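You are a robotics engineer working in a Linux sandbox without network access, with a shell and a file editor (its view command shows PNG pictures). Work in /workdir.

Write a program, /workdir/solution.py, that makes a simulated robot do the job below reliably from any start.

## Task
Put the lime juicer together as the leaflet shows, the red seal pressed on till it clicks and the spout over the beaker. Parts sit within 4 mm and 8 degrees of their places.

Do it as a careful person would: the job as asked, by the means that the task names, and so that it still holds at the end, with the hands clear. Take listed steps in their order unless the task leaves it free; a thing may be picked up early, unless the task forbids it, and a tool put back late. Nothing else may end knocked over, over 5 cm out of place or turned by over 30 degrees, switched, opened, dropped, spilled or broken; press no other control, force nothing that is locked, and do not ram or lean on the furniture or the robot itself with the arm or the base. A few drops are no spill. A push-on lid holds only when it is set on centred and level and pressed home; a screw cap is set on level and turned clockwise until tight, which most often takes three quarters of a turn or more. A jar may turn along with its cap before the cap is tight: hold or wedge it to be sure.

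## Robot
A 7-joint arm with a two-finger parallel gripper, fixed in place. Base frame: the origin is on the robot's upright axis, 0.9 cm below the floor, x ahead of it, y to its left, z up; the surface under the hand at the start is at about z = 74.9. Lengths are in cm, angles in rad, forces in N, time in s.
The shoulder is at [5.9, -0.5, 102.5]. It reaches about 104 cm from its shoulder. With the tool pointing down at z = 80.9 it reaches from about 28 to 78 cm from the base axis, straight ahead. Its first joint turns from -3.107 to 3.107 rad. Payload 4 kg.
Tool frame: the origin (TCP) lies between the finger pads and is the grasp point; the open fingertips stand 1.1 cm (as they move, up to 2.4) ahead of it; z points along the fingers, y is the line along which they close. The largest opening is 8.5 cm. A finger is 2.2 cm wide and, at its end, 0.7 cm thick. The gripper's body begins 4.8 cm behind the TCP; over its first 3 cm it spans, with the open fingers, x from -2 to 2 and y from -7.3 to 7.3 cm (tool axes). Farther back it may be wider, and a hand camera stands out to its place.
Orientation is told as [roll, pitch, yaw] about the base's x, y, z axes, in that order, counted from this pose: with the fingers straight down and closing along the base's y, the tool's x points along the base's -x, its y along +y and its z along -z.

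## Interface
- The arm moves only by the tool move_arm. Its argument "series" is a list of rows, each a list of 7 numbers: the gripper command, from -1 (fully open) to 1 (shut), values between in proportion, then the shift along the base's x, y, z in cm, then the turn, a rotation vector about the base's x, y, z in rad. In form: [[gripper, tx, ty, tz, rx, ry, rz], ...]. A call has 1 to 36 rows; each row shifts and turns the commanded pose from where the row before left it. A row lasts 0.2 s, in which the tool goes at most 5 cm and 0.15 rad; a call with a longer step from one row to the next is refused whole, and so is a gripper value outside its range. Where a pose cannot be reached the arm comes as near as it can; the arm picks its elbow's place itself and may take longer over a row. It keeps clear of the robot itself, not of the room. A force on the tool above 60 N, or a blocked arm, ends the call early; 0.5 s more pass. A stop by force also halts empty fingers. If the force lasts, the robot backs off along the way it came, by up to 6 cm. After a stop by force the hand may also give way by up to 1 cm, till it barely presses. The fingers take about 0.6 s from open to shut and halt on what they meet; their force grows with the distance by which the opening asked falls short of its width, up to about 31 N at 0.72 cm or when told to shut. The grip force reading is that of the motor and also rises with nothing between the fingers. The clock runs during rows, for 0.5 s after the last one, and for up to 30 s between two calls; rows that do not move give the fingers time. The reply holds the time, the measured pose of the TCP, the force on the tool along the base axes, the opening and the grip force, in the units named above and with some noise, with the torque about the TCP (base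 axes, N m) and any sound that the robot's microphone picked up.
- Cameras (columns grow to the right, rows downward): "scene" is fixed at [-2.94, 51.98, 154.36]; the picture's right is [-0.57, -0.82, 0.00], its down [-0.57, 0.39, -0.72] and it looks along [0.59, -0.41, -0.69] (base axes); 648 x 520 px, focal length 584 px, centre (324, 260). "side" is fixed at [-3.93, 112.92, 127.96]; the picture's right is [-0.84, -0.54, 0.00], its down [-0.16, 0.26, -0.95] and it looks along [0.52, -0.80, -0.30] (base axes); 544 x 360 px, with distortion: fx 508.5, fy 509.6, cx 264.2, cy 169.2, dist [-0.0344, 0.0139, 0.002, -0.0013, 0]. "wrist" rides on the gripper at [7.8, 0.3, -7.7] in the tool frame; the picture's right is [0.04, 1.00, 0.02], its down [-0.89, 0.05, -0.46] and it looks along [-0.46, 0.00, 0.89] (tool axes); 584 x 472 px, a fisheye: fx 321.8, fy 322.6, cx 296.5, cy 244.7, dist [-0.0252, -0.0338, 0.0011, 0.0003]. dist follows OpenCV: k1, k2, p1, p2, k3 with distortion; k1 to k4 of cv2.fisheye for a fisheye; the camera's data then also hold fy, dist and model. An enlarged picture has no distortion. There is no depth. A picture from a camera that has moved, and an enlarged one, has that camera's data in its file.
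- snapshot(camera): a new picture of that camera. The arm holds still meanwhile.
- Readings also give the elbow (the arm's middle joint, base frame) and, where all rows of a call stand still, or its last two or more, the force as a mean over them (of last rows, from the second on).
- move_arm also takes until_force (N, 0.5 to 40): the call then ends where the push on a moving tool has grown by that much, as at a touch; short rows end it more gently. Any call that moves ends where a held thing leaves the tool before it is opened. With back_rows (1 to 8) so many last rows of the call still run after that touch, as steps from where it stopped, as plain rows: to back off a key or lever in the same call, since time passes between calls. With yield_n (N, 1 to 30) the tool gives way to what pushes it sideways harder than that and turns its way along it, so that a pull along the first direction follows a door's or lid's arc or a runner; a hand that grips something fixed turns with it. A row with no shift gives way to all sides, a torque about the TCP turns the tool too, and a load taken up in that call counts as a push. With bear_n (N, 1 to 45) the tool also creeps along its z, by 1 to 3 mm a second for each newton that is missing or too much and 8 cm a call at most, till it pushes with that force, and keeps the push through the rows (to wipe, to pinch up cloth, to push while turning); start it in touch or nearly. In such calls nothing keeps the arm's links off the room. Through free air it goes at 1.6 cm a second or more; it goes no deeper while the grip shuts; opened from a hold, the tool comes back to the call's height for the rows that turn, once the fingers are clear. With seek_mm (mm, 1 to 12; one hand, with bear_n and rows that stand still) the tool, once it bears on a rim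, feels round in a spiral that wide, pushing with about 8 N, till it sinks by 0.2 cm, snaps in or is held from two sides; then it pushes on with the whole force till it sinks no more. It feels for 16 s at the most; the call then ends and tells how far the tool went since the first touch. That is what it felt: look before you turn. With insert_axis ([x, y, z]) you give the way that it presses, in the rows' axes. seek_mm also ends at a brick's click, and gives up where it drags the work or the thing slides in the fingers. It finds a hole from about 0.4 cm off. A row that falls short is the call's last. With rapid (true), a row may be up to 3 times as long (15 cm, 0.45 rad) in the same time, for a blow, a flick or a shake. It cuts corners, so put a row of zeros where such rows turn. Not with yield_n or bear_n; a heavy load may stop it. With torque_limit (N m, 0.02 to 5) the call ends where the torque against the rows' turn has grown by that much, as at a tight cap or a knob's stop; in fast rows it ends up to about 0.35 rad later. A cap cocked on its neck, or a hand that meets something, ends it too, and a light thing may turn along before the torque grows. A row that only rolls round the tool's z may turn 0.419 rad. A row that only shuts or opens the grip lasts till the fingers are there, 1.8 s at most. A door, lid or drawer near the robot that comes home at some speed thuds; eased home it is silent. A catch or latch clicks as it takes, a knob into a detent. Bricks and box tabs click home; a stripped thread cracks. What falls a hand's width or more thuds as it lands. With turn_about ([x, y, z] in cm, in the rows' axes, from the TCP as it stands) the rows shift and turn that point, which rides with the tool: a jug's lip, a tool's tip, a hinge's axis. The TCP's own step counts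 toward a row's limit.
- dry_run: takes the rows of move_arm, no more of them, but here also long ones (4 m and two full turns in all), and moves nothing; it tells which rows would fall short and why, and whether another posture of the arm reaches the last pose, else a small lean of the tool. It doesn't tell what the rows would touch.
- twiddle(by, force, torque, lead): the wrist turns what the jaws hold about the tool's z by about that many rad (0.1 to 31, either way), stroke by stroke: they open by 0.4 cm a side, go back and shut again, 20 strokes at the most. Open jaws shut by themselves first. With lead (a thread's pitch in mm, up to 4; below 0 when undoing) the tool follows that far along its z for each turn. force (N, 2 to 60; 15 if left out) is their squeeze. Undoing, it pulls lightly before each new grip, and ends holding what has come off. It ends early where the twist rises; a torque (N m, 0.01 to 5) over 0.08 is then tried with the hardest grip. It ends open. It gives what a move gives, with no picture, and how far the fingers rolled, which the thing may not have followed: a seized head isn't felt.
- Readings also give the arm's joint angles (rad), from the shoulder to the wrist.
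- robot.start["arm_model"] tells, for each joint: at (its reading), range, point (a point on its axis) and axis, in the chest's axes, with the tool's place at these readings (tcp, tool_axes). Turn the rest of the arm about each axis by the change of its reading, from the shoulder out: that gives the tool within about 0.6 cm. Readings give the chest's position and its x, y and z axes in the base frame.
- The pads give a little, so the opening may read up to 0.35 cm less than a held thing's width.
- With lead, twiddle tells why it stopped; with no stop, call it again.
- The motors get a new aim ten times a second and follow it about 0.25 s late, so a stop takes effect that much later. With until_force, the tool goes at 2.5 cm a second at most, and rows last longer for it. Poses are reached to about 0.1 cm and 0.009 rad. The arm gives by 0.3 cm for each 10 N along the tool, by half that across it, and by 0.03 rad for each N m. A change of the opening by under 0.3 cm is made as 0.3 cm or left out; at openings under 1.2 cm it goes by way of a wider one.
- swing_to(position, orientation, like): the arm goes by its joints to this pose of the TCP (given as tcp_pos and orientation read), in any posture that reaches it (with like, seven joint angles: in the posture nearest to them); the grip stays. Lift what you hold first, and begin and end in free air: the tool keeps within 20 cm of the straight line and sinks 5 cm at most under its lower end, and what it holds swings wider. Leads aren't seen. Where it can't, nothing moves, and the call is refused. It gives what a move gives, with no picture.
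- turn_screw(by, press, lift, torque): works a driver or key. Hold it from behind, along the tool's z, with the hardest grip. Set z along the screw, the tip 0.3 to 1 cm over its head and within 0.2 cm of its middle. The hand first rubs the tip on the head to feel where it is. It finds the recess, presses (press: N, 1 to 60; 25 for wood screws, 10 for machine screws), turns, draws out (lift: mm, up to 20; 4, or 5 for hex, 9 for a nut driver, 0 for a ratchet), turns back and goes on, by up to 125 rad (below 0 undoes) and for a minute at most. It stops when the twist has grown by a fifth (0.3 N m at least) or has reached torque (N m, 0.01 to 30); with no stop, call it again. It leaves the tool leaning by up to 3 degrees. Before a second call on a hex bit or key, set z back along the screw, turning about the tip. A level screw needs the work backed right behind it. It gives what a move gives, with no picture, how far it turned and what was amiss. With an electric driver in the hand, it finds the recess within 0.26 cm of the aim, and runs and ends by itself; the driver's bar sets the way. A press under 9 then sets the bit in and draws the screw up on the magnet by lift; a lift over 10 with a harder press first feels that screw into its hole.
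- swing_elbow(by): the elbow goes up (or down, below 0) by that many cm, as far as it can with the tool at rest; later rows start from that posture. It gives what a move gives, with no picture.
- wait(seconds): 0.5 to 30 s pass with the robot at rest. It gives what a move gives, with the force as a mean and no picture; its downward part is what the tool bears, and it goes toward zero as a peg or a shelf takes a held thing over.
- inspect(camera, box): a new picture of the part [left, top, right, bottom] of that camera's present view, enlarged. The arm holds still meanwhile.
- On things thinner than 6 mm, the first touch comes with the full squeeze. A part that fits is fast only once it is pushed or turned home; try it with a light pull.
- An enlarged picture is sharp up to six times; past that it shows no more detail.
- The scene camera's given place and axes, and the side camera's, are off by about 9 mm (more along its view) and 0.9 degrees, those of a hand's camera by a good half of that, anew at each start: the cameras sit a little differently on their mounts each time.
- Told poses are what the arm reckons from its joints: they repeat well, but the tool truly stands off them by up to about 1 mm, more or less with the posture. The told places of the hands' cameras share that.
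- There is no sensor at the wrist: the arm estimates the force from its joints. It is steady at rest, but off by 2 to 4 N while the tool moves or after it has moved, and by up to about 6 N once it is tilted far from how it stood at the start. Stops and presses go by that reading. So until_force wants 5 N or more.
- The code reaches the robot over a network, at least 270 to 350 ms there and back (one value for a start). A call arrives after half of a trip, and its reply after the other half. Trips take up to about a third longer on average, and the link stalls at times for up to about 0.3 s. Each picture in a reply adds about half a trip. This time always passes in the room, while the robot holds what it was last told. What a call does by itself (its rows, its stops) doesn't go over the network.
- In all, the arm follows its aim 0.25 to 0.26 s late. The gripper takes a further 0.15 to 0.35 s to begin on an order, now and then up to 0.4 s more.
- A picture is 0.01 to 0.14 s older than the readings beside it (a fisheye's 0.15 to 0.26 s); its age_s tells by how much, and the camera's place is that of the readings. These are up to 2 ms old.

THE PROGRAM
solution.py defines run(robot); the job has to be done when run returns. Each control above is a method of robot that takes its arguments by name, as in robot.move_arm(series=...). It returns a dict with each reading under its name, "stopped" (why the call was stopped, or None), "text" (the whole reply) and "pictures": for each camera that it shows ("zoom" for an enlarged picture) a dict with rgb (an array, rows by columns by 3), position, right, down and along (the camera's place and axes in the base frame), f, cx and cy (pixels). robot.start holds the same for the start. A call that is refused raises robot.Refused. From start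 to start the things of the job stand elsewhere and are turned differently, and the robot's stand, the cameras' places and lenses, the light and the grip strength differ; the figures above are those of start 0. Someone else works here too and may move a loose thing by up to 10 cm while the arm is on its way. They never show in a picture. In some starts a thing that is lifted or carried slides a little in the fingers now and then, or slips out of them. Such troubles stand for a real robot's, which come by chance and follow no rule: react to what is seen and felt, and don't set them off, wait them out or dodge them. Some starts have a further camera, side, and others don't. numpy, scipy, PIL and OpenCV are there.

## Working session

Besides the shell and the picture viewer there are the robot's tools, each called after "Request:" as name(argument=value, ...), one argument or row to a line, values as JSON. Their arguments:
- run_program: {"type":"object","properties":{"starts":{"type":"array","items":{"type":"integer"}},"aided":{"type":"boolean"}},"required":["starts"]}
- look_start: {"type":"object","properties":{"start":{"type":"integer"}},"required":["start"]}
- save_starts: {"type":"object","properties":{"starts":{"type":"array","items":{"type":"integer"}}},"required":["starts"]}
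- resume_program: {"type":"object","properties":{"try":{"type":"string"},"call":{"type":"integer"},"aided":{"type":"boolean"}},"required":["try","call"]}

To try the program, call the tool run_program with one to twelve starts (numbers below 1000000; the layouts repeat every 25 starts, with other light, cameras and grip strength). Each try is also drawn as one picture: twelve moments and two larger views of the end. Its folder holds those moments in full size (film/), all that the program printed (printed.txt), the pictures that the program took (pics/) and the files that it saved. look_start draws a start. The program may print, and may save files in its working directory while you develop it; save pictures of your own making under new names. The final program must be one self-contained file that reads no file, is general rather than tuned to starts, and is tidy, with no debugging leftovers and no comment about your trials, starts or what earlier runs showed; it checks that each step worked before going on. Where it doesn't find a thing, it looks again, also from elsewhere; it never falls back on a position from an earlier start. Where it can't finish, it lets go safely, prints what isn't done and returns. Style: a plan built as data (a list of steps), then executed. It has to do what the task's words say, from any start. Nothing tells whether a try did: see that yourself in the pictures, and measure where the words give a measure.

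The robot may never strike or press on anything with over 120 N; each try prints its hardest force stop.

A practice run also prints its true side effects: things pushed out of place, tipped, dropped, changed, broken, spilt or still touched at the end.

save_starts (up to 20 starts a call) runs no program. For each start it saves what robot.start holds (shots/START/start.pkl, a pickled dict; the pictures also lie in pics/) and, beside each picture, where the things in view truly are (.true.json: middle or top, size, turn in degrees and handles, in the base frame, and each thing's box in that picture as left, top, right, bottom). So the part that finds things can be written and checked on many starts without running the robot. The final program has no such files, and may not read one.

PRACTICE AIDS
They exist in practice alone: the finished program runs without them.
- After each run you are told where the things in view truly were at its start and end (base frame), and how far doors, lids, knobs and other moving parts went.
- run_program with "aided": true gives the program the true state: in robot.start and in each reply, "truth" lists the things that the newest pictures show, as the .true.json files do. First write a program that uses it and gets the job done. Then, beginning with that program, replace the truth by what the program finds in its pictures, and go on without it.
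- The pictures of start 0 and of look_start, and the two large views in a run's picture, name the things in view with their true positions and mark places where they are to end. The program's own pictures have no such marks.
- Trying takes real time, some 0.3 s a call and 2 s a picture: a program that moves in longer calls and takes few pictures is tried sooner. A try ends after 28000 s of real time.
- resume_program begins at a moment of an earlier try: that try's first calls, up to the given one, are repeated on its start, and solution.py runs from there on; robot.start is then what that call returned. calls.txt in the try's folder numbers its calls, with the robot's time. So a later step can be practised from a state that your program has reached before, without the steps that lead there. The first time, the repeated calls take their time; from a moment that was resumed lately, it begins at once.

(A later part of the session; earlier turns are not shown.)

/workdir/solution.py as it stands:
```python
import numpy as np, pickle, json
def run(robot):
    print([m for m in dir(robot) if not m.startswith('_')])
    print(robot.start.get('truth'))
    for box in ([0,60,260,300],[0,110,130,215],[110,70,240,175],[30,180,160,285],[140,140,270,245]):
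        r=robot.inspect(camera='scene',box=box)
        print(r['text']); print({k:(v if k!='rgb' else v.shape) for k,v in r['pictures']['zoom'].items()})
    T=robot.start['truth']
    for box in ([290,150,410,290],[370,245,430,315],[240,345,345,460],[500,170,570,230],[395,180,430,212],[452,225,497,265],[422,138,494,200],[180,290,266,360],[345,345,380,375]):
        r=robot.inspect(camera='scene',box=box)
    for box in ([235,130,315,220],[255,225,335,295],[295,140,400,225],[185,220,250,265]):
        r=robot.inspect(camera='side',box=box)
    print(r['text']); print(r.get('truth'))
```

Request:
run_program(
  starts=[0],
  aided=true,
)

```text
start 0: the program ran to its end; ended at 8 s after 18 calls; force stops 0; side effects: none; picture: runs/003_start0/film.png
truly, at the start (base frame, cm): juicer base middle [67.7, -1.2, 83.1], turned 114.0 degrees; juice beaker middle [50.4, -0.2, 79.1], turned -177.0 degrees; juice bowl middle [42.5, 28.3, 76.9], turned 133.0 degrees; pulp sieve middle [53.7, -40.4, 76.4], turned -77.0 degrees; drive coupling middle [70.2, -20.6, 76.4], turned 0.0 degrees; reamer cone middle [51.6, -20.5, 77.1], turned 31.0 degrees; splash guard middle [71.1, -34.7, 77.3], turned 117.0 degrees; juicer lid middle [62.8, 29.0, 76.6], turned 179.0 degrees; shaft seal middle [43.1, 13.9, 75.3], turned -72.0 degrees
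truly, at the end (base frame, cm): juicer base middle [67.7, -1.2, 83.1], turned 114.0 degrees; juice beaker middle [50.4, -0.2, 79.1], turned -177.0 degrees; juice bowl middle [42.5, 28.3, 76.9], turned 133.0 degrees; pulp sieve middle [53.7, -40.4, 76.4], turned -77.0 degrees; drive coupling middle [70.2, -20.6, 76.4], turned 0.0 degrees; reamer cone middle [51.6, -20.5, 77.1], turned 31.0 degrees; splash guard middle [71.1, -34.7, 77.3], turned 117.0 degrees; juicer lid middle [62.8, 29.0, 76.6], turned 179.0 degrees; shaft seal middle [43.1, 13.9, 75.3], turned -72.0 degrees
.02, 'rgb': (520, 648, 3)}
4.95 times; it has an f, cx and cy of its own
{'position': array([ -2.94,  51.98, 154.36]), 'right': array([-0.5701, -0.8216,  0.    ]), 'down': array([-0.5678,  0.394 , -0.7228]), 'along': array([ 0.5938, -0.412 , -0.6911]), 'f': 2894.9, 'cx': 1604.6, 'cy': 742.9, 'age_s': 0.037, 'rgb': (520, 648, 3)}
4.95 times; it has an f, cx and cy of its own
{'position': array([ -2.94,  51.98, 154.36]), 'right': array([-0.5701, -0.8216,  0.    ]), 'down': array([-0.5678,  0.394 , -0.7228]), 'along': array([ 0.5938, -0.412 , -0.6911]), 'f': 2894.9, 'cx': 1061.9, 'cy': 941.0, 'age_s': 0.021, 'rgb': (520, 648, 3)}
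4.95 times; it has an f, cx and cy of its own
{'position': array([ -2.94,  51.98, 154.36]), 'right': array([-0.5701, -0.8216,  0.    ]), 'down': array([-0.5678,  0.394 , -0.7228]), 'along': array([ 0.5938, -0.412 , -0.6911]), 'f': 2894.9, 'cx': 1458.1, 'cy': 396.2, 'age_s': 0.028, 'rgb': (520, 648, 3)}
4.95 times; it has an f, cx and cy of its own
{'position': array([ -2.94,  51.98, 154.36]), 'right': array([-0.5701, -0.8216,  0.    ]), 'down': array([-0.5678,  0.394 , -0.7228]), 'along': array([ 0.5938, -0.412 , -0.6911]), 'f': 2894.9, 'cx': 913.3, 'cy': 594.3, 'age_s': 0.045, 'rgb': (520, 648, 3)}
7.98 times; it has an f, cx and cy of its own
[{'name': 'juicer base', 'centre': [67.7, -1.2, 83.1], 'size': [20.6, 13.4, 16.4], 'yaw': 114.0, 'tilt': 0, 'foot_top_z': [74.9, 91.3]}, {'name': 'juice beaker', 'centre': [50.4, -0.2, 79.1], 'size': [5.5, 5.5, 8.4], 'yaw': -177.0, 'tilt': 0, 'foot_top_z': [74.9, 83.3]}, {'name': 'juice bowl', 'centre': [42.5, 28.3, 76.9], 'size': [15.2, 11.9, 4.2], 'yaw': 133.0, 'tilt': 0, 'foot_top_z': [74.9, 79.0]}, {'name': 'pulp sieve', 'centre': [53.7, -40.4, 76.4], 'size': [11.9, 11.9, 3.1], 'yaw': -77.0, 'tilt': 0, 'foot_top_z': [74.9, 77.9]}, {'name': 'drive coupling', 'centre': [70.2, -20.6, 76.4], 'size': [2.0, 2.3, 3.2], 'yaw': 0.0, 'tilt': 0, 'foot_top_z': [74.9, 78.0]}, {'name': 'reamer cone', 'centre': [51.6, -20.5, 77.1], 'size': [5.5, 5.5, 4.4], 'yaw': 31.0, 'tilt': 0, 'foot_top_z': [74.9, 79.3]}, {'name': 'splash guard', 'centre': [71.1, -34.7, 77.3], 'size': [11.9, 11.9, 4.9], 'yaw': 117.0, 'tilt': 0, 'foot_top_z': [74.9, 79.8]}, {'name': 'juicer lid', 'centre': [62.8, 29.0, 76.6], 'size': [12.1, 12.1, 3.5], 'yaw': 179.0, 'tilt': 0, 'foot_top_z': [74.9, 78.3]}, {'name': 'shaft seal', 'centre': [43.1, 13.9, 75.3], 'size': [2.6, 2.6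, 0.9], 'yaw': -72.0, 'tilt': 0, 'foot_top_z': [74.9, 75.7]}]
```

```bash
cd /workdir && ls runs/003_start0 runs/003_start0/pics; head -c 600 runs/003_start0/printed.txt; cat runs/003_start0/calls.txt; cat > mont.py <<'E'
import sys
from PIL import Image, ImageDraw
def mont(files,out,cols=3,w=None):
    ims=[Image.open(f).convert('RGB') for f in files]
    if w: ims=[i.resize((w,int(i.height*w/i.width)),Image.LANCZOS) for i in ims]
    W=max(i.width for i in ims);H=max(i.height for i in ims)
    rows=(len(ims)+cols-1)//cols
    m=Image.new('RGB',(W*cols,H*rows))
    for k,i in enumerate(ims):
        ImageDraw.Draw(i).text((3,3),files[k][-32:],fill=(0,255,255))
        m.paste(i,(W*(k%cols),H*(k//cols)))
    m.save(out)
if __name__=='__main__':
    mont(sys.argv[4:],sys.argv[1],int(sys.argv[2]),int(sys.argv[3]) or None)
E
ls runs/003_start0/pics/*zoom*.png > /tmp/l; python3 mont.py /tmp/a.png 2 0 $(sed -n 2,5p /tmp/l); python3 mont.py /tmp/b.png 3 0 $(sed -n 6,14p /tmp/l); python3 mont.py /tmp/c.png 2 0 $(sed -n 15,18p /tmp/l)
```

```text
runs/003_start0:
calls.txt
film
film.png
pics
printed.txt
solution.py

runs/003_start0/pics:
000_scene.json
000_scene.png
000_side.json
000_side.png
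000_wrist.json
000_wrist.png
001_zoom.json
001_zoom.png
002_zoom.json
002_zoom.png
003_zoom.json
003_zoom.png
004_zoom.json
004_zoom.png
005_zoom.json
005_zoom.png
006_zoom.json
006_zoom.png
007_zoom.json
007_zoom.png
008_zoom.json
008_zoom.png
009_zoom.json
009_zoom.png
010_zoom.json
010_zoom.png
011_zoom.json
011_zoom.png
012_zoom.json
012_zoom.png
014_zoom.json
014_zoom.png
015_zoom.json
015_zoom.png
016_zoom.json
016_zoom.png
017_zoom.json
017_zoom.png
018_zoom.json
018_zoom.png
019_zoom.json
019_zoom.png
['Refused', 'start']
[{'name': 'juicer base', 'centre': [67.7, -1.2, 83.1], 'size': [20.6, 13.4, 16.4], 'yaw': 114.0, 'tilt': 0, 'foot_top_z': [74.9, 91.3]}, {'name': 'juice beaker', 'centre': [50.4, -0.2, 79.1], 'size': [5.5, 5.5, 8.4], 'yaw': -177.0, 'tilt': 0, 'foot_top_z': [74.9, 83.3]}, {'name': 'juice bowl', 'centre': [42.5, 28.3, 76.9], 'size': [15.2, 11.9, 4.2], 'yaw': 133.0, 'tilt': 0, 'foot_top_z': [74.9, 79.0]}, {'name': 'pulp sieve', 'centre': [53.7, -40.4, 76.4], 'size': [11.9, 11.9, 3.1], 'yaw': -77.0, 'tilt': 0, 'foot_top_z': [74.9, 77.9]}, {'name': 'drive coupling', 'centre': [1 0.2 s inspect
2 0.6 s inspect
3 1.1 s inspect
4 1.5 s inspect
5 2.0 s inspect
6 2.4 s inspect
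7 2.9 s inspect
8 3.3 s inspect
9 3.8 s inspect
10 4.2 s inspect
11 4.7 s inspect
12 5.1 s inspect
13 5.6 s inspect
14 6.0 s inspect
15 6.5 s inspect
16 6.9 s inspect
17 7.3 s inspect
18 7.8 s inspect
```

View /tmp/a.png

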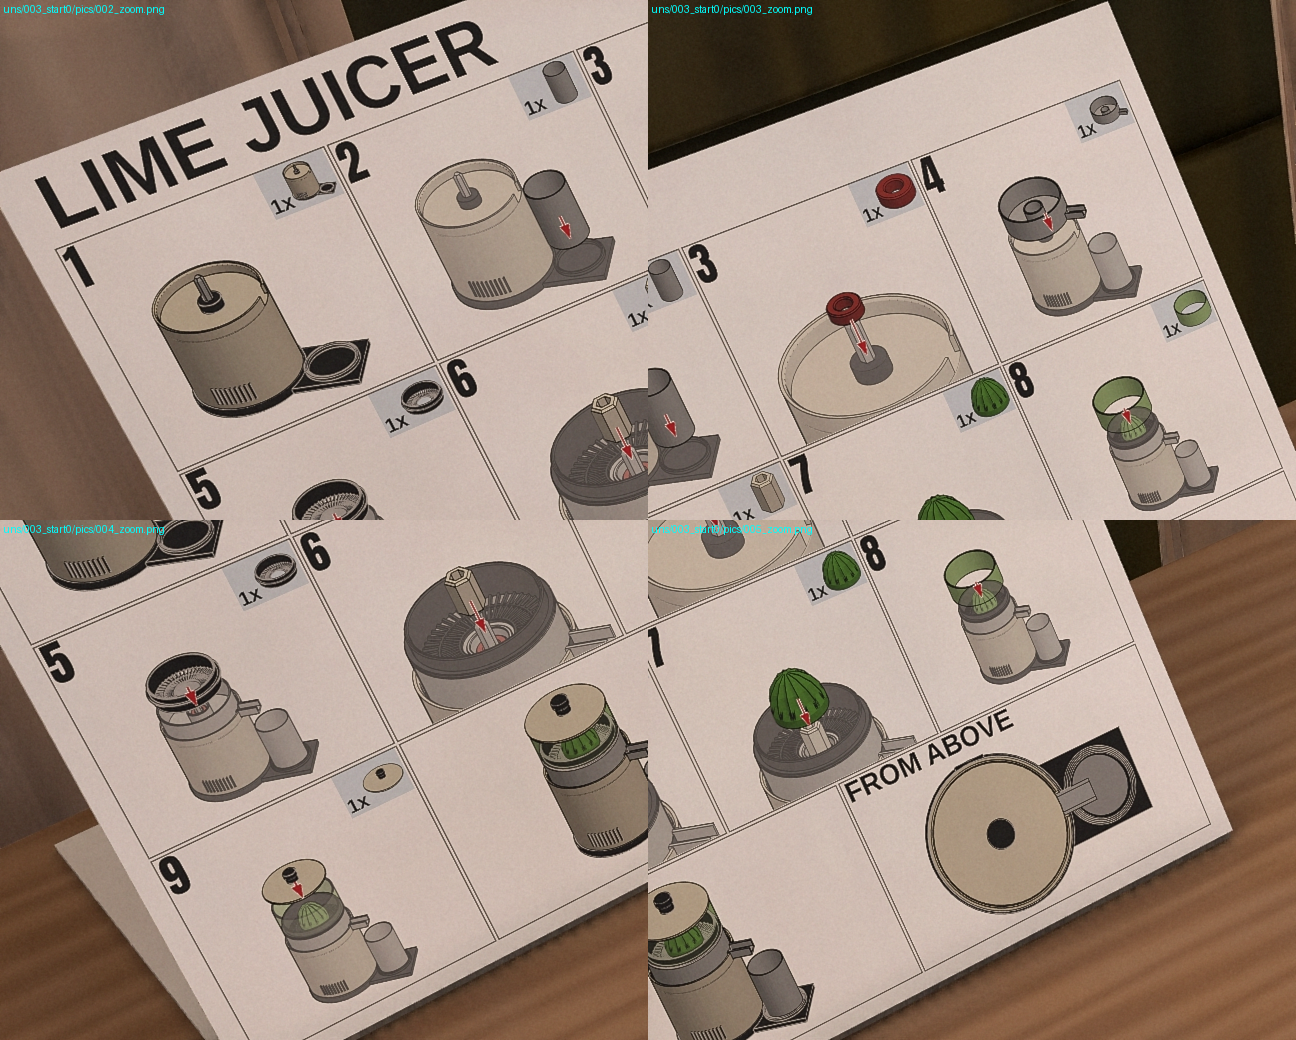

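View /tmp/b.png

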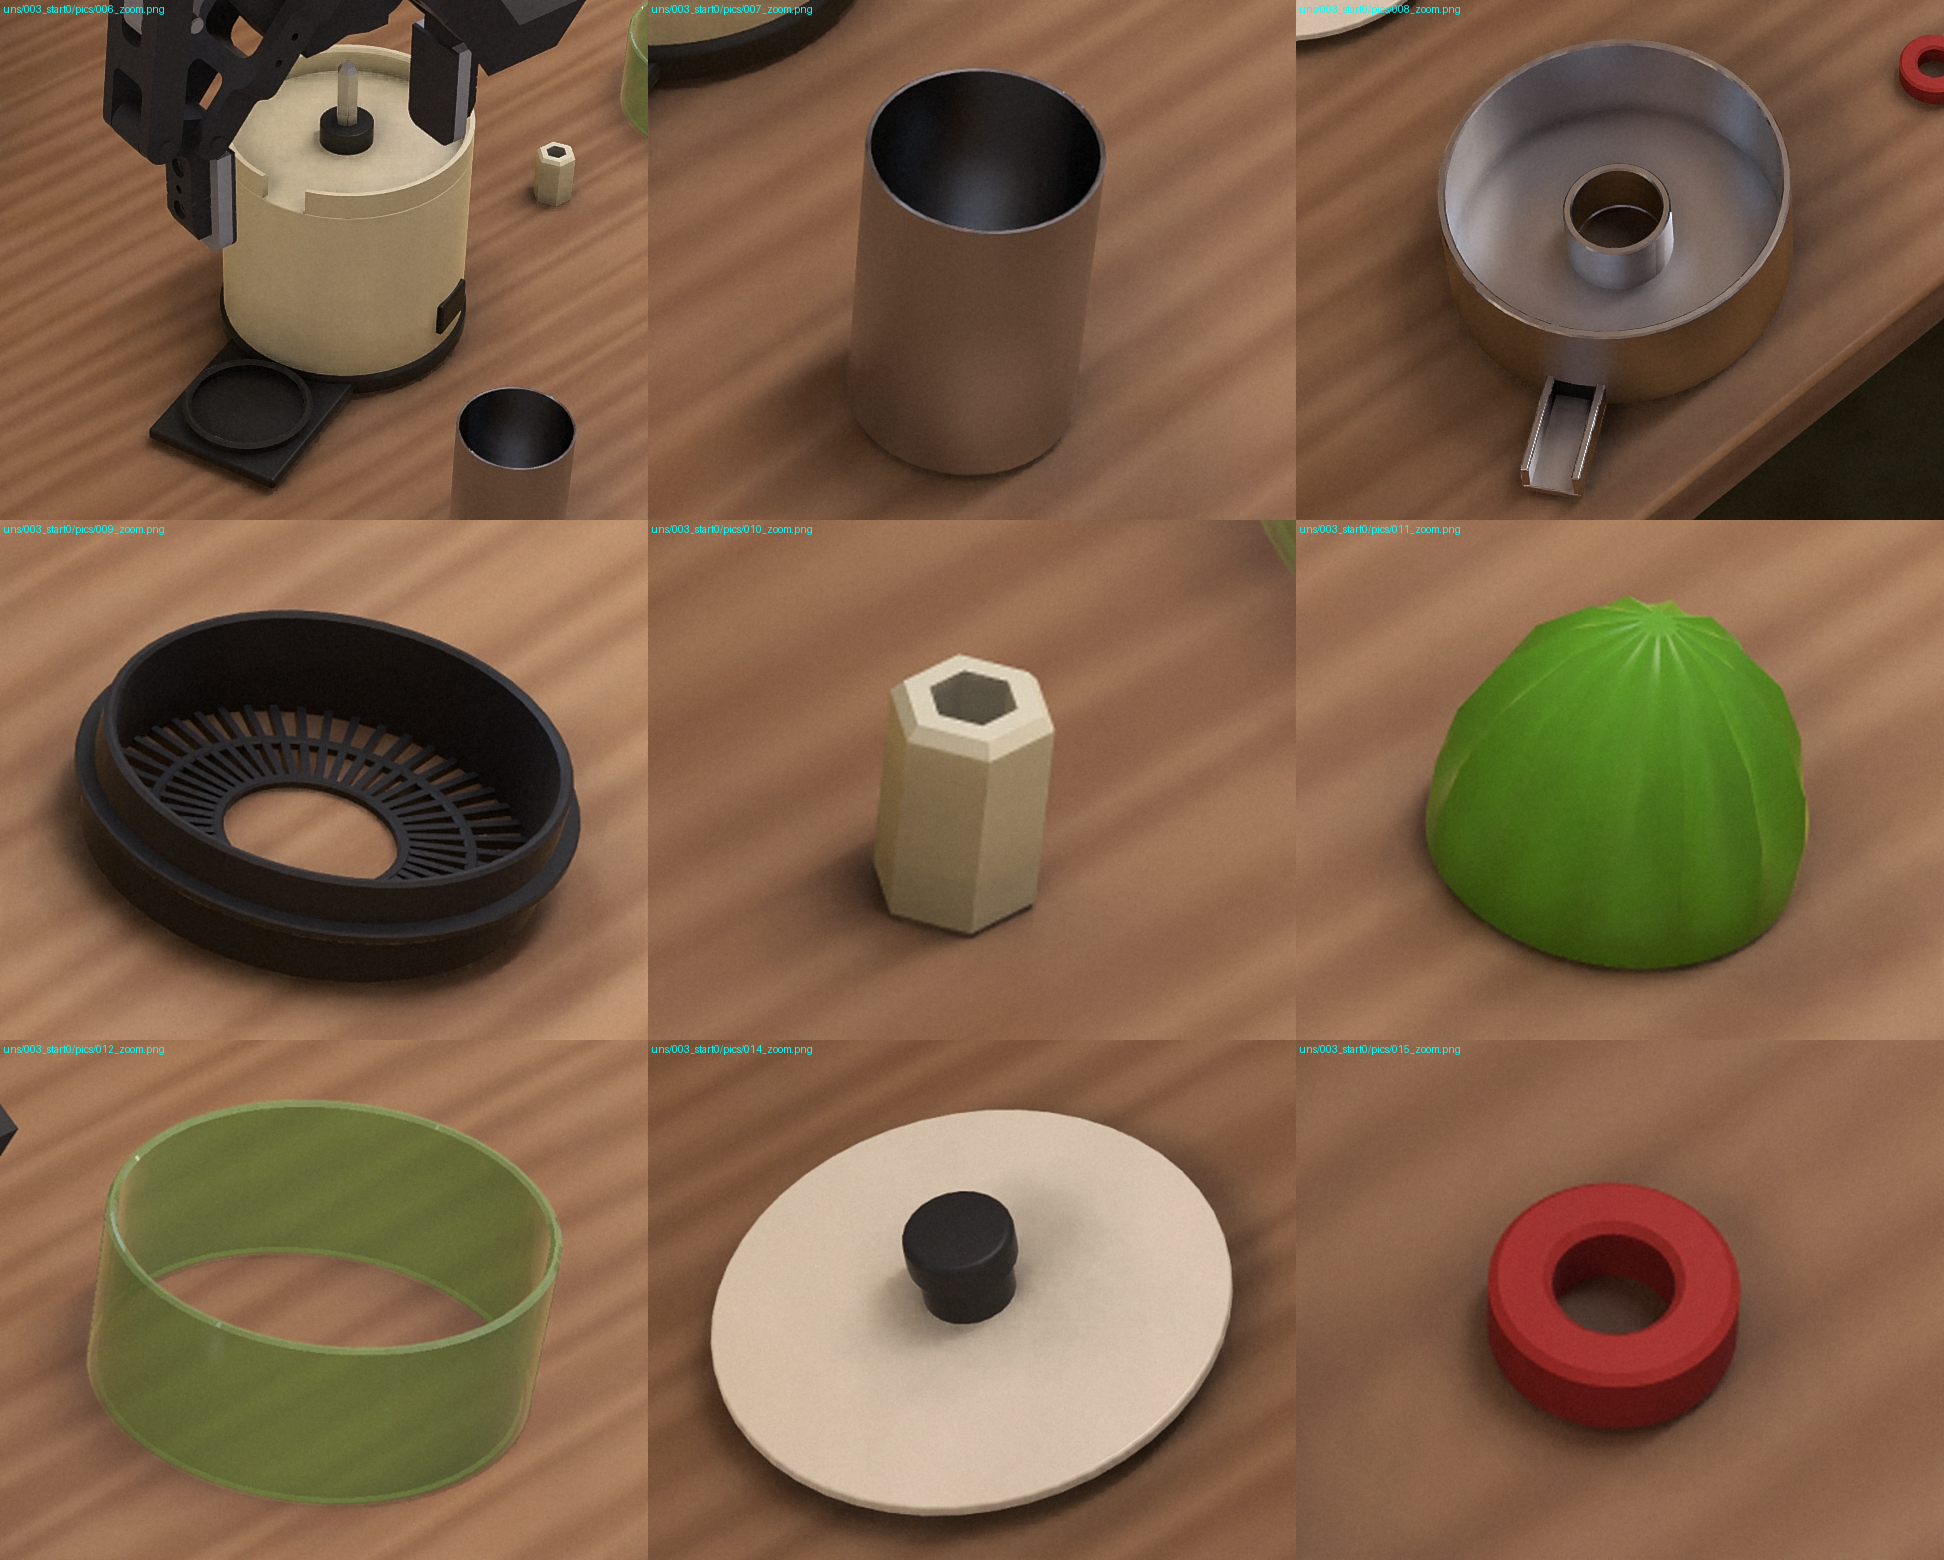

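View /tmp/c.png

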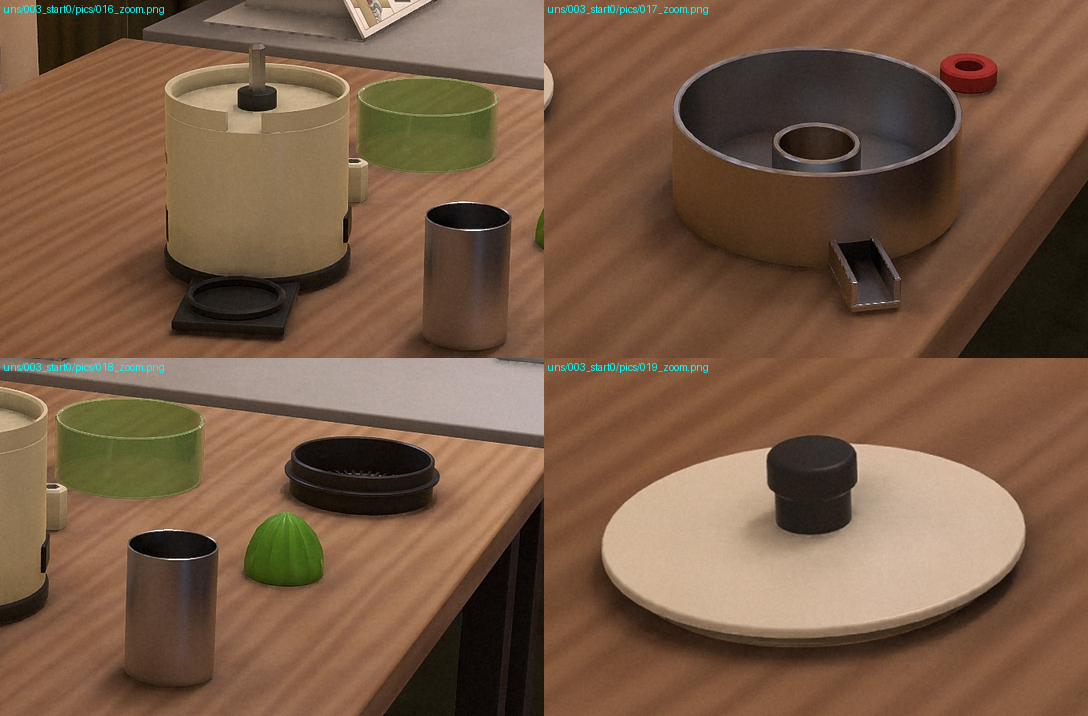

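View /workdir/runs/003_start0/film.png

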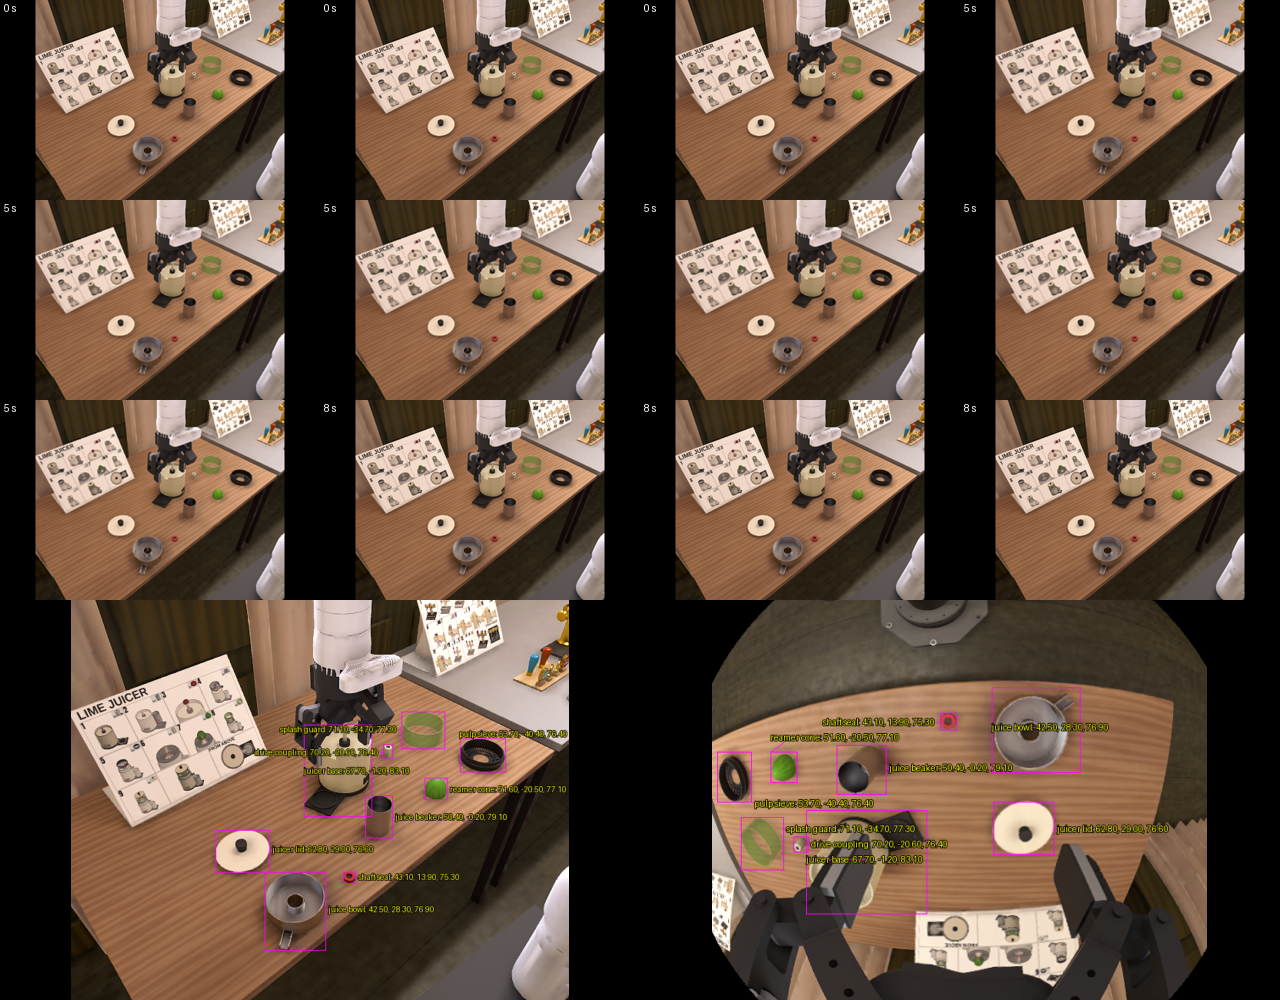

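```bash
cd /workdir && cat > /tmp/a.py <<'E'
import json,pickle,glob,numpy as np
names=['juicer base','juice beaker','shaft seal','juice bowl','pulp sieve','drive coupling','reamer cone','splash guard','juicer lid']
import itertools
allp={n:[] for n in names}
for s in range(40):
    T={}
    for f in glob.glob(f'shots/{s}/pics/*.true.json'):
        for t in json.load(open(f))['things']: T[t['name']]=t
    b=T['juicer base']
    rr=[np.hypot(*T[n]['centre'][:2]) for n in names]
    gaps=sorted((np.hypot(*(np.array(T[a]['centre'][:2])-T[c]['centre'][:2]))-T[a]['size'][1]/2-T[c]['size'][1]/2,a[-5:],c[-5:]) for a,c in itertools.combinations(names,2))
    print(s,b['centre'][:2],b['yaw'],b['size'][0],b['foot_top_z'][0],np.round(rr).astype(int),'%.1f %s %s'%gaps[0], T.get('leaflet',''))
    for n in names: allp[n].append(T[n]['centre'][:2])
for n in names: print(n,np.min(allp[n],0),np.max(allp[n],0))
E
python3 /tmp/a.py; pip list 2>/dev/null; which gcc g++ cc
```

```text
0 [67.7, -1.2] 114.0 20.6 74.9 [68 50 45 51 67 73 56 79 69] 6.4 sieve guard 
1 [59.9, -0.7] -180.0 20.2 73.8 [60 41 39 50 64 42 45 61 57] 2.0 pling  cone 
2 [54.5, -20.4] 87.0 20.1 73.1 [58 42 76 79 45 52 57 66 65] 3.7 eaker sieve 
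3 [64.9, -7.8] 65.0 19.6 73.7 [65 71 47 92 73 65 49 53 79] 5.8  seal  cone 
4 [64.9, -19.3] -90.0 20.8 74.4 [68 50 56 84 64 57 86 72 69] 3.1 eaker pling 
5 [68.1, -17.4] -58.0 19.8 73.8 [70 47 58 78 68 52 41 56 52] 2.6 eaker guard 
6 [64.7, -8.4] -92.0 20.1 73.1 [65 48 49 74 52 47 56 87 61] 6.0 pling  cone 
7 [61.0, -2.8] -107.0 20.9 75.0 [61 36 49 63 72 43 38 46 58] 4.5  base  seal 
8 [63.3, -10.0] -110.0 19.8 73.7 [64 49 44 55 89 80 47 72 63] 1.9 eaker  seal 
9 [60.9, -31.0] -170.0 20.9 73.2 [68 49 73 86 65 44 50 63 50] 2.6 pling  cone 
10 [65.4, -20.0] 47.0 19.8 74.2 [68 54 64 73 50 49 60 71 92] 5.2  bowl  cone 
11 [56.2, 2.1] -102.0 20.9 73.6 [56 46 65 64 71 52 36 49 57] 4.5  bowl pling 
12 [63.9, 5.3] -37.0 20.9 73.1 [64 49 45 69 56 50 44 70 53] 1.6  seal  cone 
13 [56.9, -5.4] -104.0 20.1 74.7 [57 72 53 72 66 72 40 43 54] 2.2 eaker pling 
14 [73.2, -6.0] 123.0 20.1 74.4 [73 56 46 77 87 51 50 63 64] 2.7  seal  cone 
15 [64.6, -11.8] -88.0 19.5 74.8 [66 48 59 57 68 33 44 39 77] 4.6  base  seal 
16 [45.8, -13.1] 162.0 19.9 73.7 [48 52 34 60 81 68 43 66 41] 4.6 eaker  cone {'name': 'leaflet', 'centre': [86.4, 11.7, 86.9], 'size': [41.6, 19.1, 26.3], 'yaw': -98.0, 'tilt': 0, 'foot_top_z': [73.7, 100.0], 'box': [0, 152, 240, 461]}
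17 [76.3, 0.6] -81.0 19.7 74.2 [76 46 41 73 53 65 48 54 70] 3.0  seal  cone 
18 [70.0, -2.1] 37.0 21.2 73.3 [70 46 69 74 75 76 49 59 52] 4.1  seal  bowl 
19 [68.1, -8.8] 108.0 20.2 74.1 [69 40 52 76 61 37 42 49 57] 5.1 eaker  cone 
20 [60.2, -11.1] -176.0 19.3 74.4 [61 77 42 82 51 51 64 74 68] 5.3 eaker guard 
21 [71.8, -4.0] 35.0 20.5 73.1 [72 67 46 73 76 51 53 85 60] 3.0  seal  cone 
22 [60.5, -14.2] -99.0 19.4 74.6 [62 77 50 65 52 63 47 85 62] 3.6  seal  cone 
23 [52.6, -24.4] -86.0 19.4 73.3 [58 48 39 42 46 64 73 61 60] 3.1 sieve guard 
24 [60.1, -19.0] 165.0 20.3 73.5 [63 37 48 61 47 53 40 86 56] 7.6  seal  cone {'name': 'leaflet', 'centre': [81.5, 26.4, 87.6], 'size': [44.6, 20.5, 28.2], 'yaw': -95.0, 'tilt': 0, 'foot_top_z': [73.5, 101.7], 'box': [0, 152, 255, 474]}
25 [67.7, -1.2] 114.0 20.6 74.9 [68 50 45 51 67 73 56 79 69] 6.4 sieve guard 
26 [59.9, -0.7] -180.0 20.2 73.8 [60 41 39 50 64 42 45 61 57] 2.0 pling  cone 
27 [54.5, -20.4] 87.0 20.1 73.1 [58 42 76 79 45 52 57 66 65] 3.7 eaker sieve 
28 [64.9, -7.8] 65.0 19.6 73.7 [65 71 47 92 73 65 49 53 79] 5.8  seal  cone 
29 [64.9, -19.3] -90.0 20.8 74.4 [68 50 56 84 64 57 86 72 69] 3.1 eaker pling 
30 [68.1, -17.4] -58.0 19.8 73.8 [70 47 58 78 68 52 41 56 52] 2.6 eaker guard 
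31 [64.7, -8.4] -92.0 20.1 73.1 [65 48 49 74 52 47 56 87 61] 6.0 pling  cone 
32 [61.0, -2.8] -107.0 20.9 75.0 [61 36 49 63 72 43 38 46 58] 4.5  base  seal 
33 [63.3, -10.0] -110.0 19.8 73.7 [64 49 44 55 89 80 47 72 63] 1.9 eaker  seal 
34 [60.9, -31.0] -170.0 20.9 73.2 [68 49 73 86 65 44 50 63 50] 2.6 pling  cone 
35 [65.4, -20.0] 47.0 19.8 74.2 [68 54 64 73 50 49 60 71 92] 5.2  bowl  cone 
36 [56.2, 2.1] -102.0 20.9 73.6 [56 46 64 64 71 52 36 49 57] 4.5  bowl pling 
37 [63.9, 5.3] -37.0 20.9 73.1 [64 49 45 69 56 50 44 70 53] 1.6  seal  cone 
38 [56.9, -5.3] -104.0 20.1 74.7 [57 72 53 72 66 72 40 43 54] 2.2 eaker pling 
39 [73.2, -6.0] 123.0 20.1 74.4 [73 56 46 77 87 51 50 63 64] 2.7  seal  cone 
juicer base [ 45.8 -31. ] [76.3  5.3]
juice beaker [ 35.4 -41.1] [76.6 14.3]
shaft seal [ 32.4 -16.5] [75.1 33.4]
juice bowl [ 37.1 -59.7] [87.9 40.3]
pulp sieve [ 36.8 -47.5] [83.3 37.2]
drive coupling [ 32.5 -34.2] [79.  18.2]
reamer cone [ 34.2 -36.7] [80.4 13.7]
splash guard [ 36.3 -52.4] [82.4 28.9]
juicer lid [ 36.3 -52.1] [81.  42.5]which: no gcc in (/usr/local/sbin:/usr/local/bin:/usr/sbin:/usr/bin:/sbin:/bin)
which: no g++ in (/usr/local/sbin:/usr/local/bin:/usr/sbin:/usr/bin:/sbin:/bin)
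which: no cc in (/usr/local/sbin:/usr/local/bin:/usr/sbin:/usr/bin:/sbin:/bin)
```

```bash
mkdir -p /workdir/dev && cd /workdir && cat > dev/basic.py <<'E'
import numpy as np, pickle, time, os
from scipy.spatial.transform import Rotation as Rot
DOWN=np.diag([-1.,1,-1])
def tool_R(o): return Rot.from_euler('xyz',o).as_matrix()@DOWN
def Rz(a): return Rot.from_rotvec([0,0,a]).as_matrix()
def Ry(a): return Rot.from_rotvec([0,a,0]).as_matrix()
def Rx(a): return Rot.from_rotvec([a,0,0]).as_matrix()
class A:
    def __init__(s,robot):
        s.r=robot; s.last=robot.start; s.g=-1; s.log=[]
        s.p=np.array(s.last['tcp_pos']); s.R=tool_R(s.last['orientation'])
    def sync(s):
        s.p=np.array(s.last['tcp_pos']); s.R=tool_R(s.last['orientation'])
    def go(s,p=None,R=None,g=None,step=4.,still=0,show=True,**kw):
        p=s.p if p is None else np.array(p,float); R=s.R if R is None else R
        if g is not None: s.g=g
        d=p-s.p; w=Rot.from_matrix(R@s.R.T).as_rotvec()
        n=int(max(1,np.ceil(np.linalg.norm(d)/step),np.ceil(np.linalg.norm(w)/0.14)))
        rows=[[s.g,*(d/n),*(w/n)]]*n+[[s.g,0,0,0,0,0,0]]*still
        t=time.time()
        s.last=s.r.move_arm(series=[list(map(float,r)) for r in rows],**kw)
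        s.p=p;s.R=R
        if show: print('GO',p.round(2),'%.1fs'%(time.time()-t),list(s.last.get('pictures',{})),' | '.join(l for l in s.last['text'].split('\n') if not l.startswith('chest')))
        if s.last['stopped']: s.sync()
        return s.last
    def snap(s,tag,cam='wrist',box=None):
        t=time.time()
        r=s.r.snapshot(camera=cam) if box is None else s.r.inspect(camera=cam,box=[int(b) for b in box])
        p=list(r['pictures'].values())[0]
        s.log.append(dict(tag=tag,pic=p,tcp=s.last['tcp_pos'],ori=s.last['orientation'],q=s.last['joint angles'],w=s.last['grip_width'],truth=r.get('truth')))
        print('SNAP',tag,'%.1fs'%(time.time()-t),list(r.keys()) if len(s.log)<3 else '',r['text'][:80])
        return p
    def save(s): pickle.dump(s.log,open('log.pkl','wb'))
def project(c,P):
    d=np.atleast_2d(P)-c['position']; x=d@c['right'];y=d@c['down'];z=d@c['along']
    if c.get('model')=='fisheye':
        r=np.hypot(x,y)+1e-12; t=np.arctan2(r,z); k=c['dist']
        td=t*(1+k[0]*t**2+k[1]*t**4+k[2]*t**6+k[3]*t**8); a=x*td/r;b=y*td/r
    else: a=x/z;b=y/z
    return np.c_[c['f']*a+c['cx'],c.get('fy',c['f'])*b+c['cy']]
def boxat(c,P,rad):
    u=project(c,P)[0]; h=rad/np.linalg.norm(P-c['position'])*c['f']
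    H,W=c['rgb'].shape[:2]
    return [max(0,u[0]-h*W/H),max(0,u[1]-h),min(W,u[0]+h*W/H),min(H,u[1]+h)]
E
cat dev/basic.py > solution.py; cat >> solution.py <<'E'
def run(robot):
    print(os.getcwd(), os.path.exists('/workdir/dev/basic.py'), os.cpu_count())
    a=A(robot)
    T={t['name']:t for t in robot.start['truth']}
    b=T['juicer base']; y=np.radians(b['yaw'])
    c=np.array(b['centre'])-3.6*np.array([np.cos(y),np.sin(y),0]); c[2]=88
    for k,(yaw,tilt) in enumerate([(0,0),(0,.5),(1.3,0),(-1.3,0),(-1.3,.5),(0,-.25),(2.4,-0.3)]):
        R=Rz(yaw)@Ry(-tilt)@DOWN
        d=np.array([-.66,0,.75])
        p=c-R@(np.array([7.8,0,-7.7])+22*d)
        if k==2: a.go(a.p+[-3,0,3])
        a.go(p,R,still=2)
        pic=a.snap('base%d'%k)
        z=a.snap('basez%d'%k,box=boxat(pic,c,8))
        print({k:v for k,v in pic.items() if k!='rgb'});print({k:v for k,v in z.items() if k!='rgb'})
        z=a.snap('shaft%d'%k,box=boxat(pic,c+[0,0,1],2.8))
    a.save()
E
```

```text
(no output)
```

Request:
run_program(
  starts=[1],
  aided=true,
)

```text
start 1: the program ran to its end; ended at 33 s after 29 calls; force stops 0; side effects: none; picture: runs/004_start1/film.png
truly, at the start (base frame, cm): juicer base middle [59.9, -0.7, 81.8], turned -180.0 degrees; juice beaker middle [40.3, -6.9, 77.9], turned 31.0 degrees; juice bowl middle [40.3, 29.0, 75.8], turned -4.0 degrees; pulp sieve middle [59.6, 22.5, 75.3], turned -158.0 degrees; drive coupling middle [40.7, 9.8, 75.3], turned -177.0 degrees; reamer cone middle [44.9, 5.8, 76.0], turned 132.0 degrees; splash guard middle [46.3, -40.2, 76.2], turned -100.0 degrees; juicer lid middle [52.4, -22.4, 75.5], turned -19.0 degrees; shaft seal middle [35.2, -16.5, 74.2], turned -15.0 degrees
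truly, at the end (base frame, cm): juicer base middle [59.9, -0.7, 81.8], turned -180.0 degrees; juice beaker middle [40.3, -6.9, 77.9], turned 31.0 degrees; juice bowl middle [40.3, 29.0, 75.8], turned -4.0 degrees; pulp sieve middle [59.6, 22.5, 75.3], turned -158.0 degrees; drive coupling middle [40.7, 9.8, 75.3], turned -177.0 degrees; reamer cone middle [44.9, 5.8, 76.0], turned 132.0 degrees; splash guard middle [46.3, -40.2, 76.2], turned -100.0 degrees; juicer lid middle [52.4, -22.4, 75.5], turned -19.0 degrees; shaft seal middle [35.2, -16.5, 74.2], turned -15.0 degrees; leaflet middle [88.8, 24.7, 87.9], turned -85.0 degrees
), 'along': array([ 0.3547, -0.4763, -0.8045]), 'f': 448.9, 'cx': 319.1, 'cy': 131.1, 'age_s': 0.253}
SNAP shaft4 0.7s  5.25 times; it has an f, cx and cy of its own
GO [59.17 -0.7  98.19] 1.2s [] clock: 25.4 | tcp_pos: [59.44, -4.37, 99.71] | orientation: [0.213, 0.358, 0.538] | contact_force: [0.2, 0.6, -0.6] | wrist_torque: [-0.11, 0.04, 0.04] | grip_width: 8.51 | grasp_force: 0.0 | joint angles: [0.024, 0.972, 0.382, 0.559, -0.243, 2.051, -2.449] | elbow: [40.89, 0.3, 126.01] | out of reach, approached as far as the arm can: row 10 (row 10: joint 6 at its end (1 is at the shoulder); short by 0.3 cm and 0.035 rad) | joints allow a turn about the tool's z of: [0.524, -5.76]
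SNAP base5 0.9s  taken
SNAP basez5 0.7s  1.94 times; it has an f, cx and cy of its own
{'position': array([ 55.55,  -8.06, 109.9 ]), 'right': array([-0.3559,  0.9195,  0.167 ]), 'down': array([0.9338, 0.357 , 0.0242]), 'along': array([-0.0374,  0.1645, -0.9856]), 'f': 286.1, 'cx': 284.8, 'cy': 229.7, 'fy': 286.9, 'dist': array([ 0.0277, -0.0219,  0.0006,  0.0004]), 'model': 'fisheye', 'age_s': 0.25}
{'position': array([ 55.55,  -8.05, 109.89]), 'right': array([-0.3559,  0.9195,  0.1671]), 'down': array([0.9338, 0.357 , 0.024 ]), 'along': array([-0.0376,  0.1646, -0.9856]), 'f': 554.1, 'cx': 282.5, 'cy': 8.7, 'age_s': 0.238}
SNAP shaft5 0.7s  6.27 times; it has an f, cx and cy of its own
GO [66.32 -3.28 98.39] 1.7s [] clock: 31.4 | tcp_pos: [66.65, -6.8, 99.84] | orientation: [0.244, 0.396, 2.948] | contact_force: [-0.9, 1.5, 0.2] | mean force: [-1.19, 1.55, -0.18] | wrist_torque: [-0.22, -0.01, -0.06] | grip_width: 8.51 | grasp_force: 0.1 | joint angles: [0.04, 0.534, -0.021, 1.398, 0.435, 0.929, -0.511] | elbow: [27.4, 0.29, 138.7] | joints allow a turn about the tool's z of: [3.491, -4.014]
SNAP base6 0.9s  taken
SNAP basez6 0.7s  1.65 times; it has an f, cx and cy of its own
{'position': array([ 71.71,  -6.33, 110.2 ]), 'right': array([-0.3647, -0.9119,  0.1886]), 'down': array([-0.9296,  0.3682, -0.0173]), 'along': array([-0.0538, -0.1817, -0.9819]), 'f': 286.1, 'cx': 284.8, 'cy': 229.7, 'fy': 286.9, 'dist': array([ 0.0277, -0.0219,  0.0006,  0.0004]), 'model': 'fisheye', 'age_s': 0.239}
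{'position': array([ 71.72,  -6.33, 110.19]), 'right': array([-0.3649, -0.9118,  0.1886]), 'down': array([-0.9295,  0.3685, -0.0171]), 'along': array([-0.0539, -0.1816, -0.9819]), 'f': 471.6, 'cx': 505.5, 'cy': -15.8, 'age_s': 0.226}
SNAP shaft6 0.7s  5.44 times; it has an f, cx and cy of its own
```

```bash
cd /workdir && head -c 2200 runs/004_start1/printed.txt; ls runs/004_start1; ls runs/004_start1/pics/*.png | tail -n +4 > /tmp/l; python3 mont.py /tmp/a.png 3 0 $(sed -n '1,9p' /tmp/l)
```

```text
/workdir/runs/004_start1 True 2
GO [56.78 -0.7  96.8 ] 1.1s [] clock: 3.3 | tcp_pos: [56.78, -0.68, 96.84] | orientation: [-0.002, -0.001, 0.0] | contact_force: [-1.0, 0.7, -0.6] | mean force: [-0.75, 1.08, -0.37] | wrist_torque: [-0.21, -0.02, -0.09] | grip_width: 8.51 | grasp_force: 0.1 | joint angles: [0.134, 0.532, 0.246, 1.403, -0.131, 1.22, -3.018] | elbow: [27.4, 2.3, 138.71] | joints allow a turn about the tool's z of: [0.698, -6.283]
SNAP base0 0.9s ['stopped', 'text', 'taken', 'truth', 'pictures'] taken
SNAP basez0 0.8s ['stopped', 'text', '1.82 times; it has an f, cx and cy of its own', 'truth', 'pictures'] 1.82 times; it has an f, cx and cy of its own
{'position': array([ 48.24,  -0.24, 104.65]), 'right': array([0.0966, 0.9953, 0.002 ]), 'down': array([ 0.9139, -0.0894,  0.396 ]), 'along': array([ 0.3943, -0.0365, -0.9182]), 'f': 286.1, 'cx': 284.8, 'cy': 229.7, 'fy': 286.9, 'dist': array([ 0.0277, -0.0219,  0.0006,  0.0004]), 'model': 'fisheye', 'age_s': 0.241}
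{'position': array([ 48.24,  -0.24, 104.67]), 'right': array([0.0966, 0.9953, 0.002 ]), 'down': array([ 0.9138, -0.0894,  0.3963]), 'along': array([ 0.3946, -0.0365, -0.9181]), 'f': 520.8, 'cx': 258.3, 'cy': 65.2, 'age_s': 0.229}
SNAP shaft0 0.7s  5.87 times; it has an f, cx and cy of its own
GO [53.38 -0.7  92.5 ] 0.8s [] clock: 6.7 | tcp_pos: [53.35, -0.77, 92.59] | orientation: [-0.002, -0.496, 0.004] | contact_force: [-1.9, 0.4, -0.7] | mean force: [-1.59, 0.4, -1.02] | wrist_torque: [0.17, -0.27, -0.03] | grip_width: 8.51 | grasp_force: 0.1 | joint angles: [0.276, 0.279, 0.372, 2.135, -0.483, 0.279, -2.646] | elbow: [17.49, 2.7, 142.9] | joints allow a turn about the tool's z of: [1.047, -6.283]
SNAP base1 0.9s  taken
SNAP basez1 0.7s  1.81 times; it has an f, cx and cy of its own
{'position': array([42.18, -0.33, 95.42]), 'right': array([0.0812, 0.9956, 0.0465]), 'down': array([ 0.6177, -0.0869,  0.7816]), 'along': array([ 0.7822, -0.0347, -0.622 ]), 'f': 286.1, 'cx': 284.8, 'cy': 229.7, 'fy': 286.9, 'dist': array([ 0.0277, -0.0219,  0.0006,  0.0004]), 'model': 'fisheye', 'age_s': 0.256}
{'position': array([42.18, -0.33, 95.41]), 'right': array([0.081 , 0.9957, 0.0464]), 'down': array([calls.txt
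film
film.png
log.pkl
pics
printed.txt
solution.py
```

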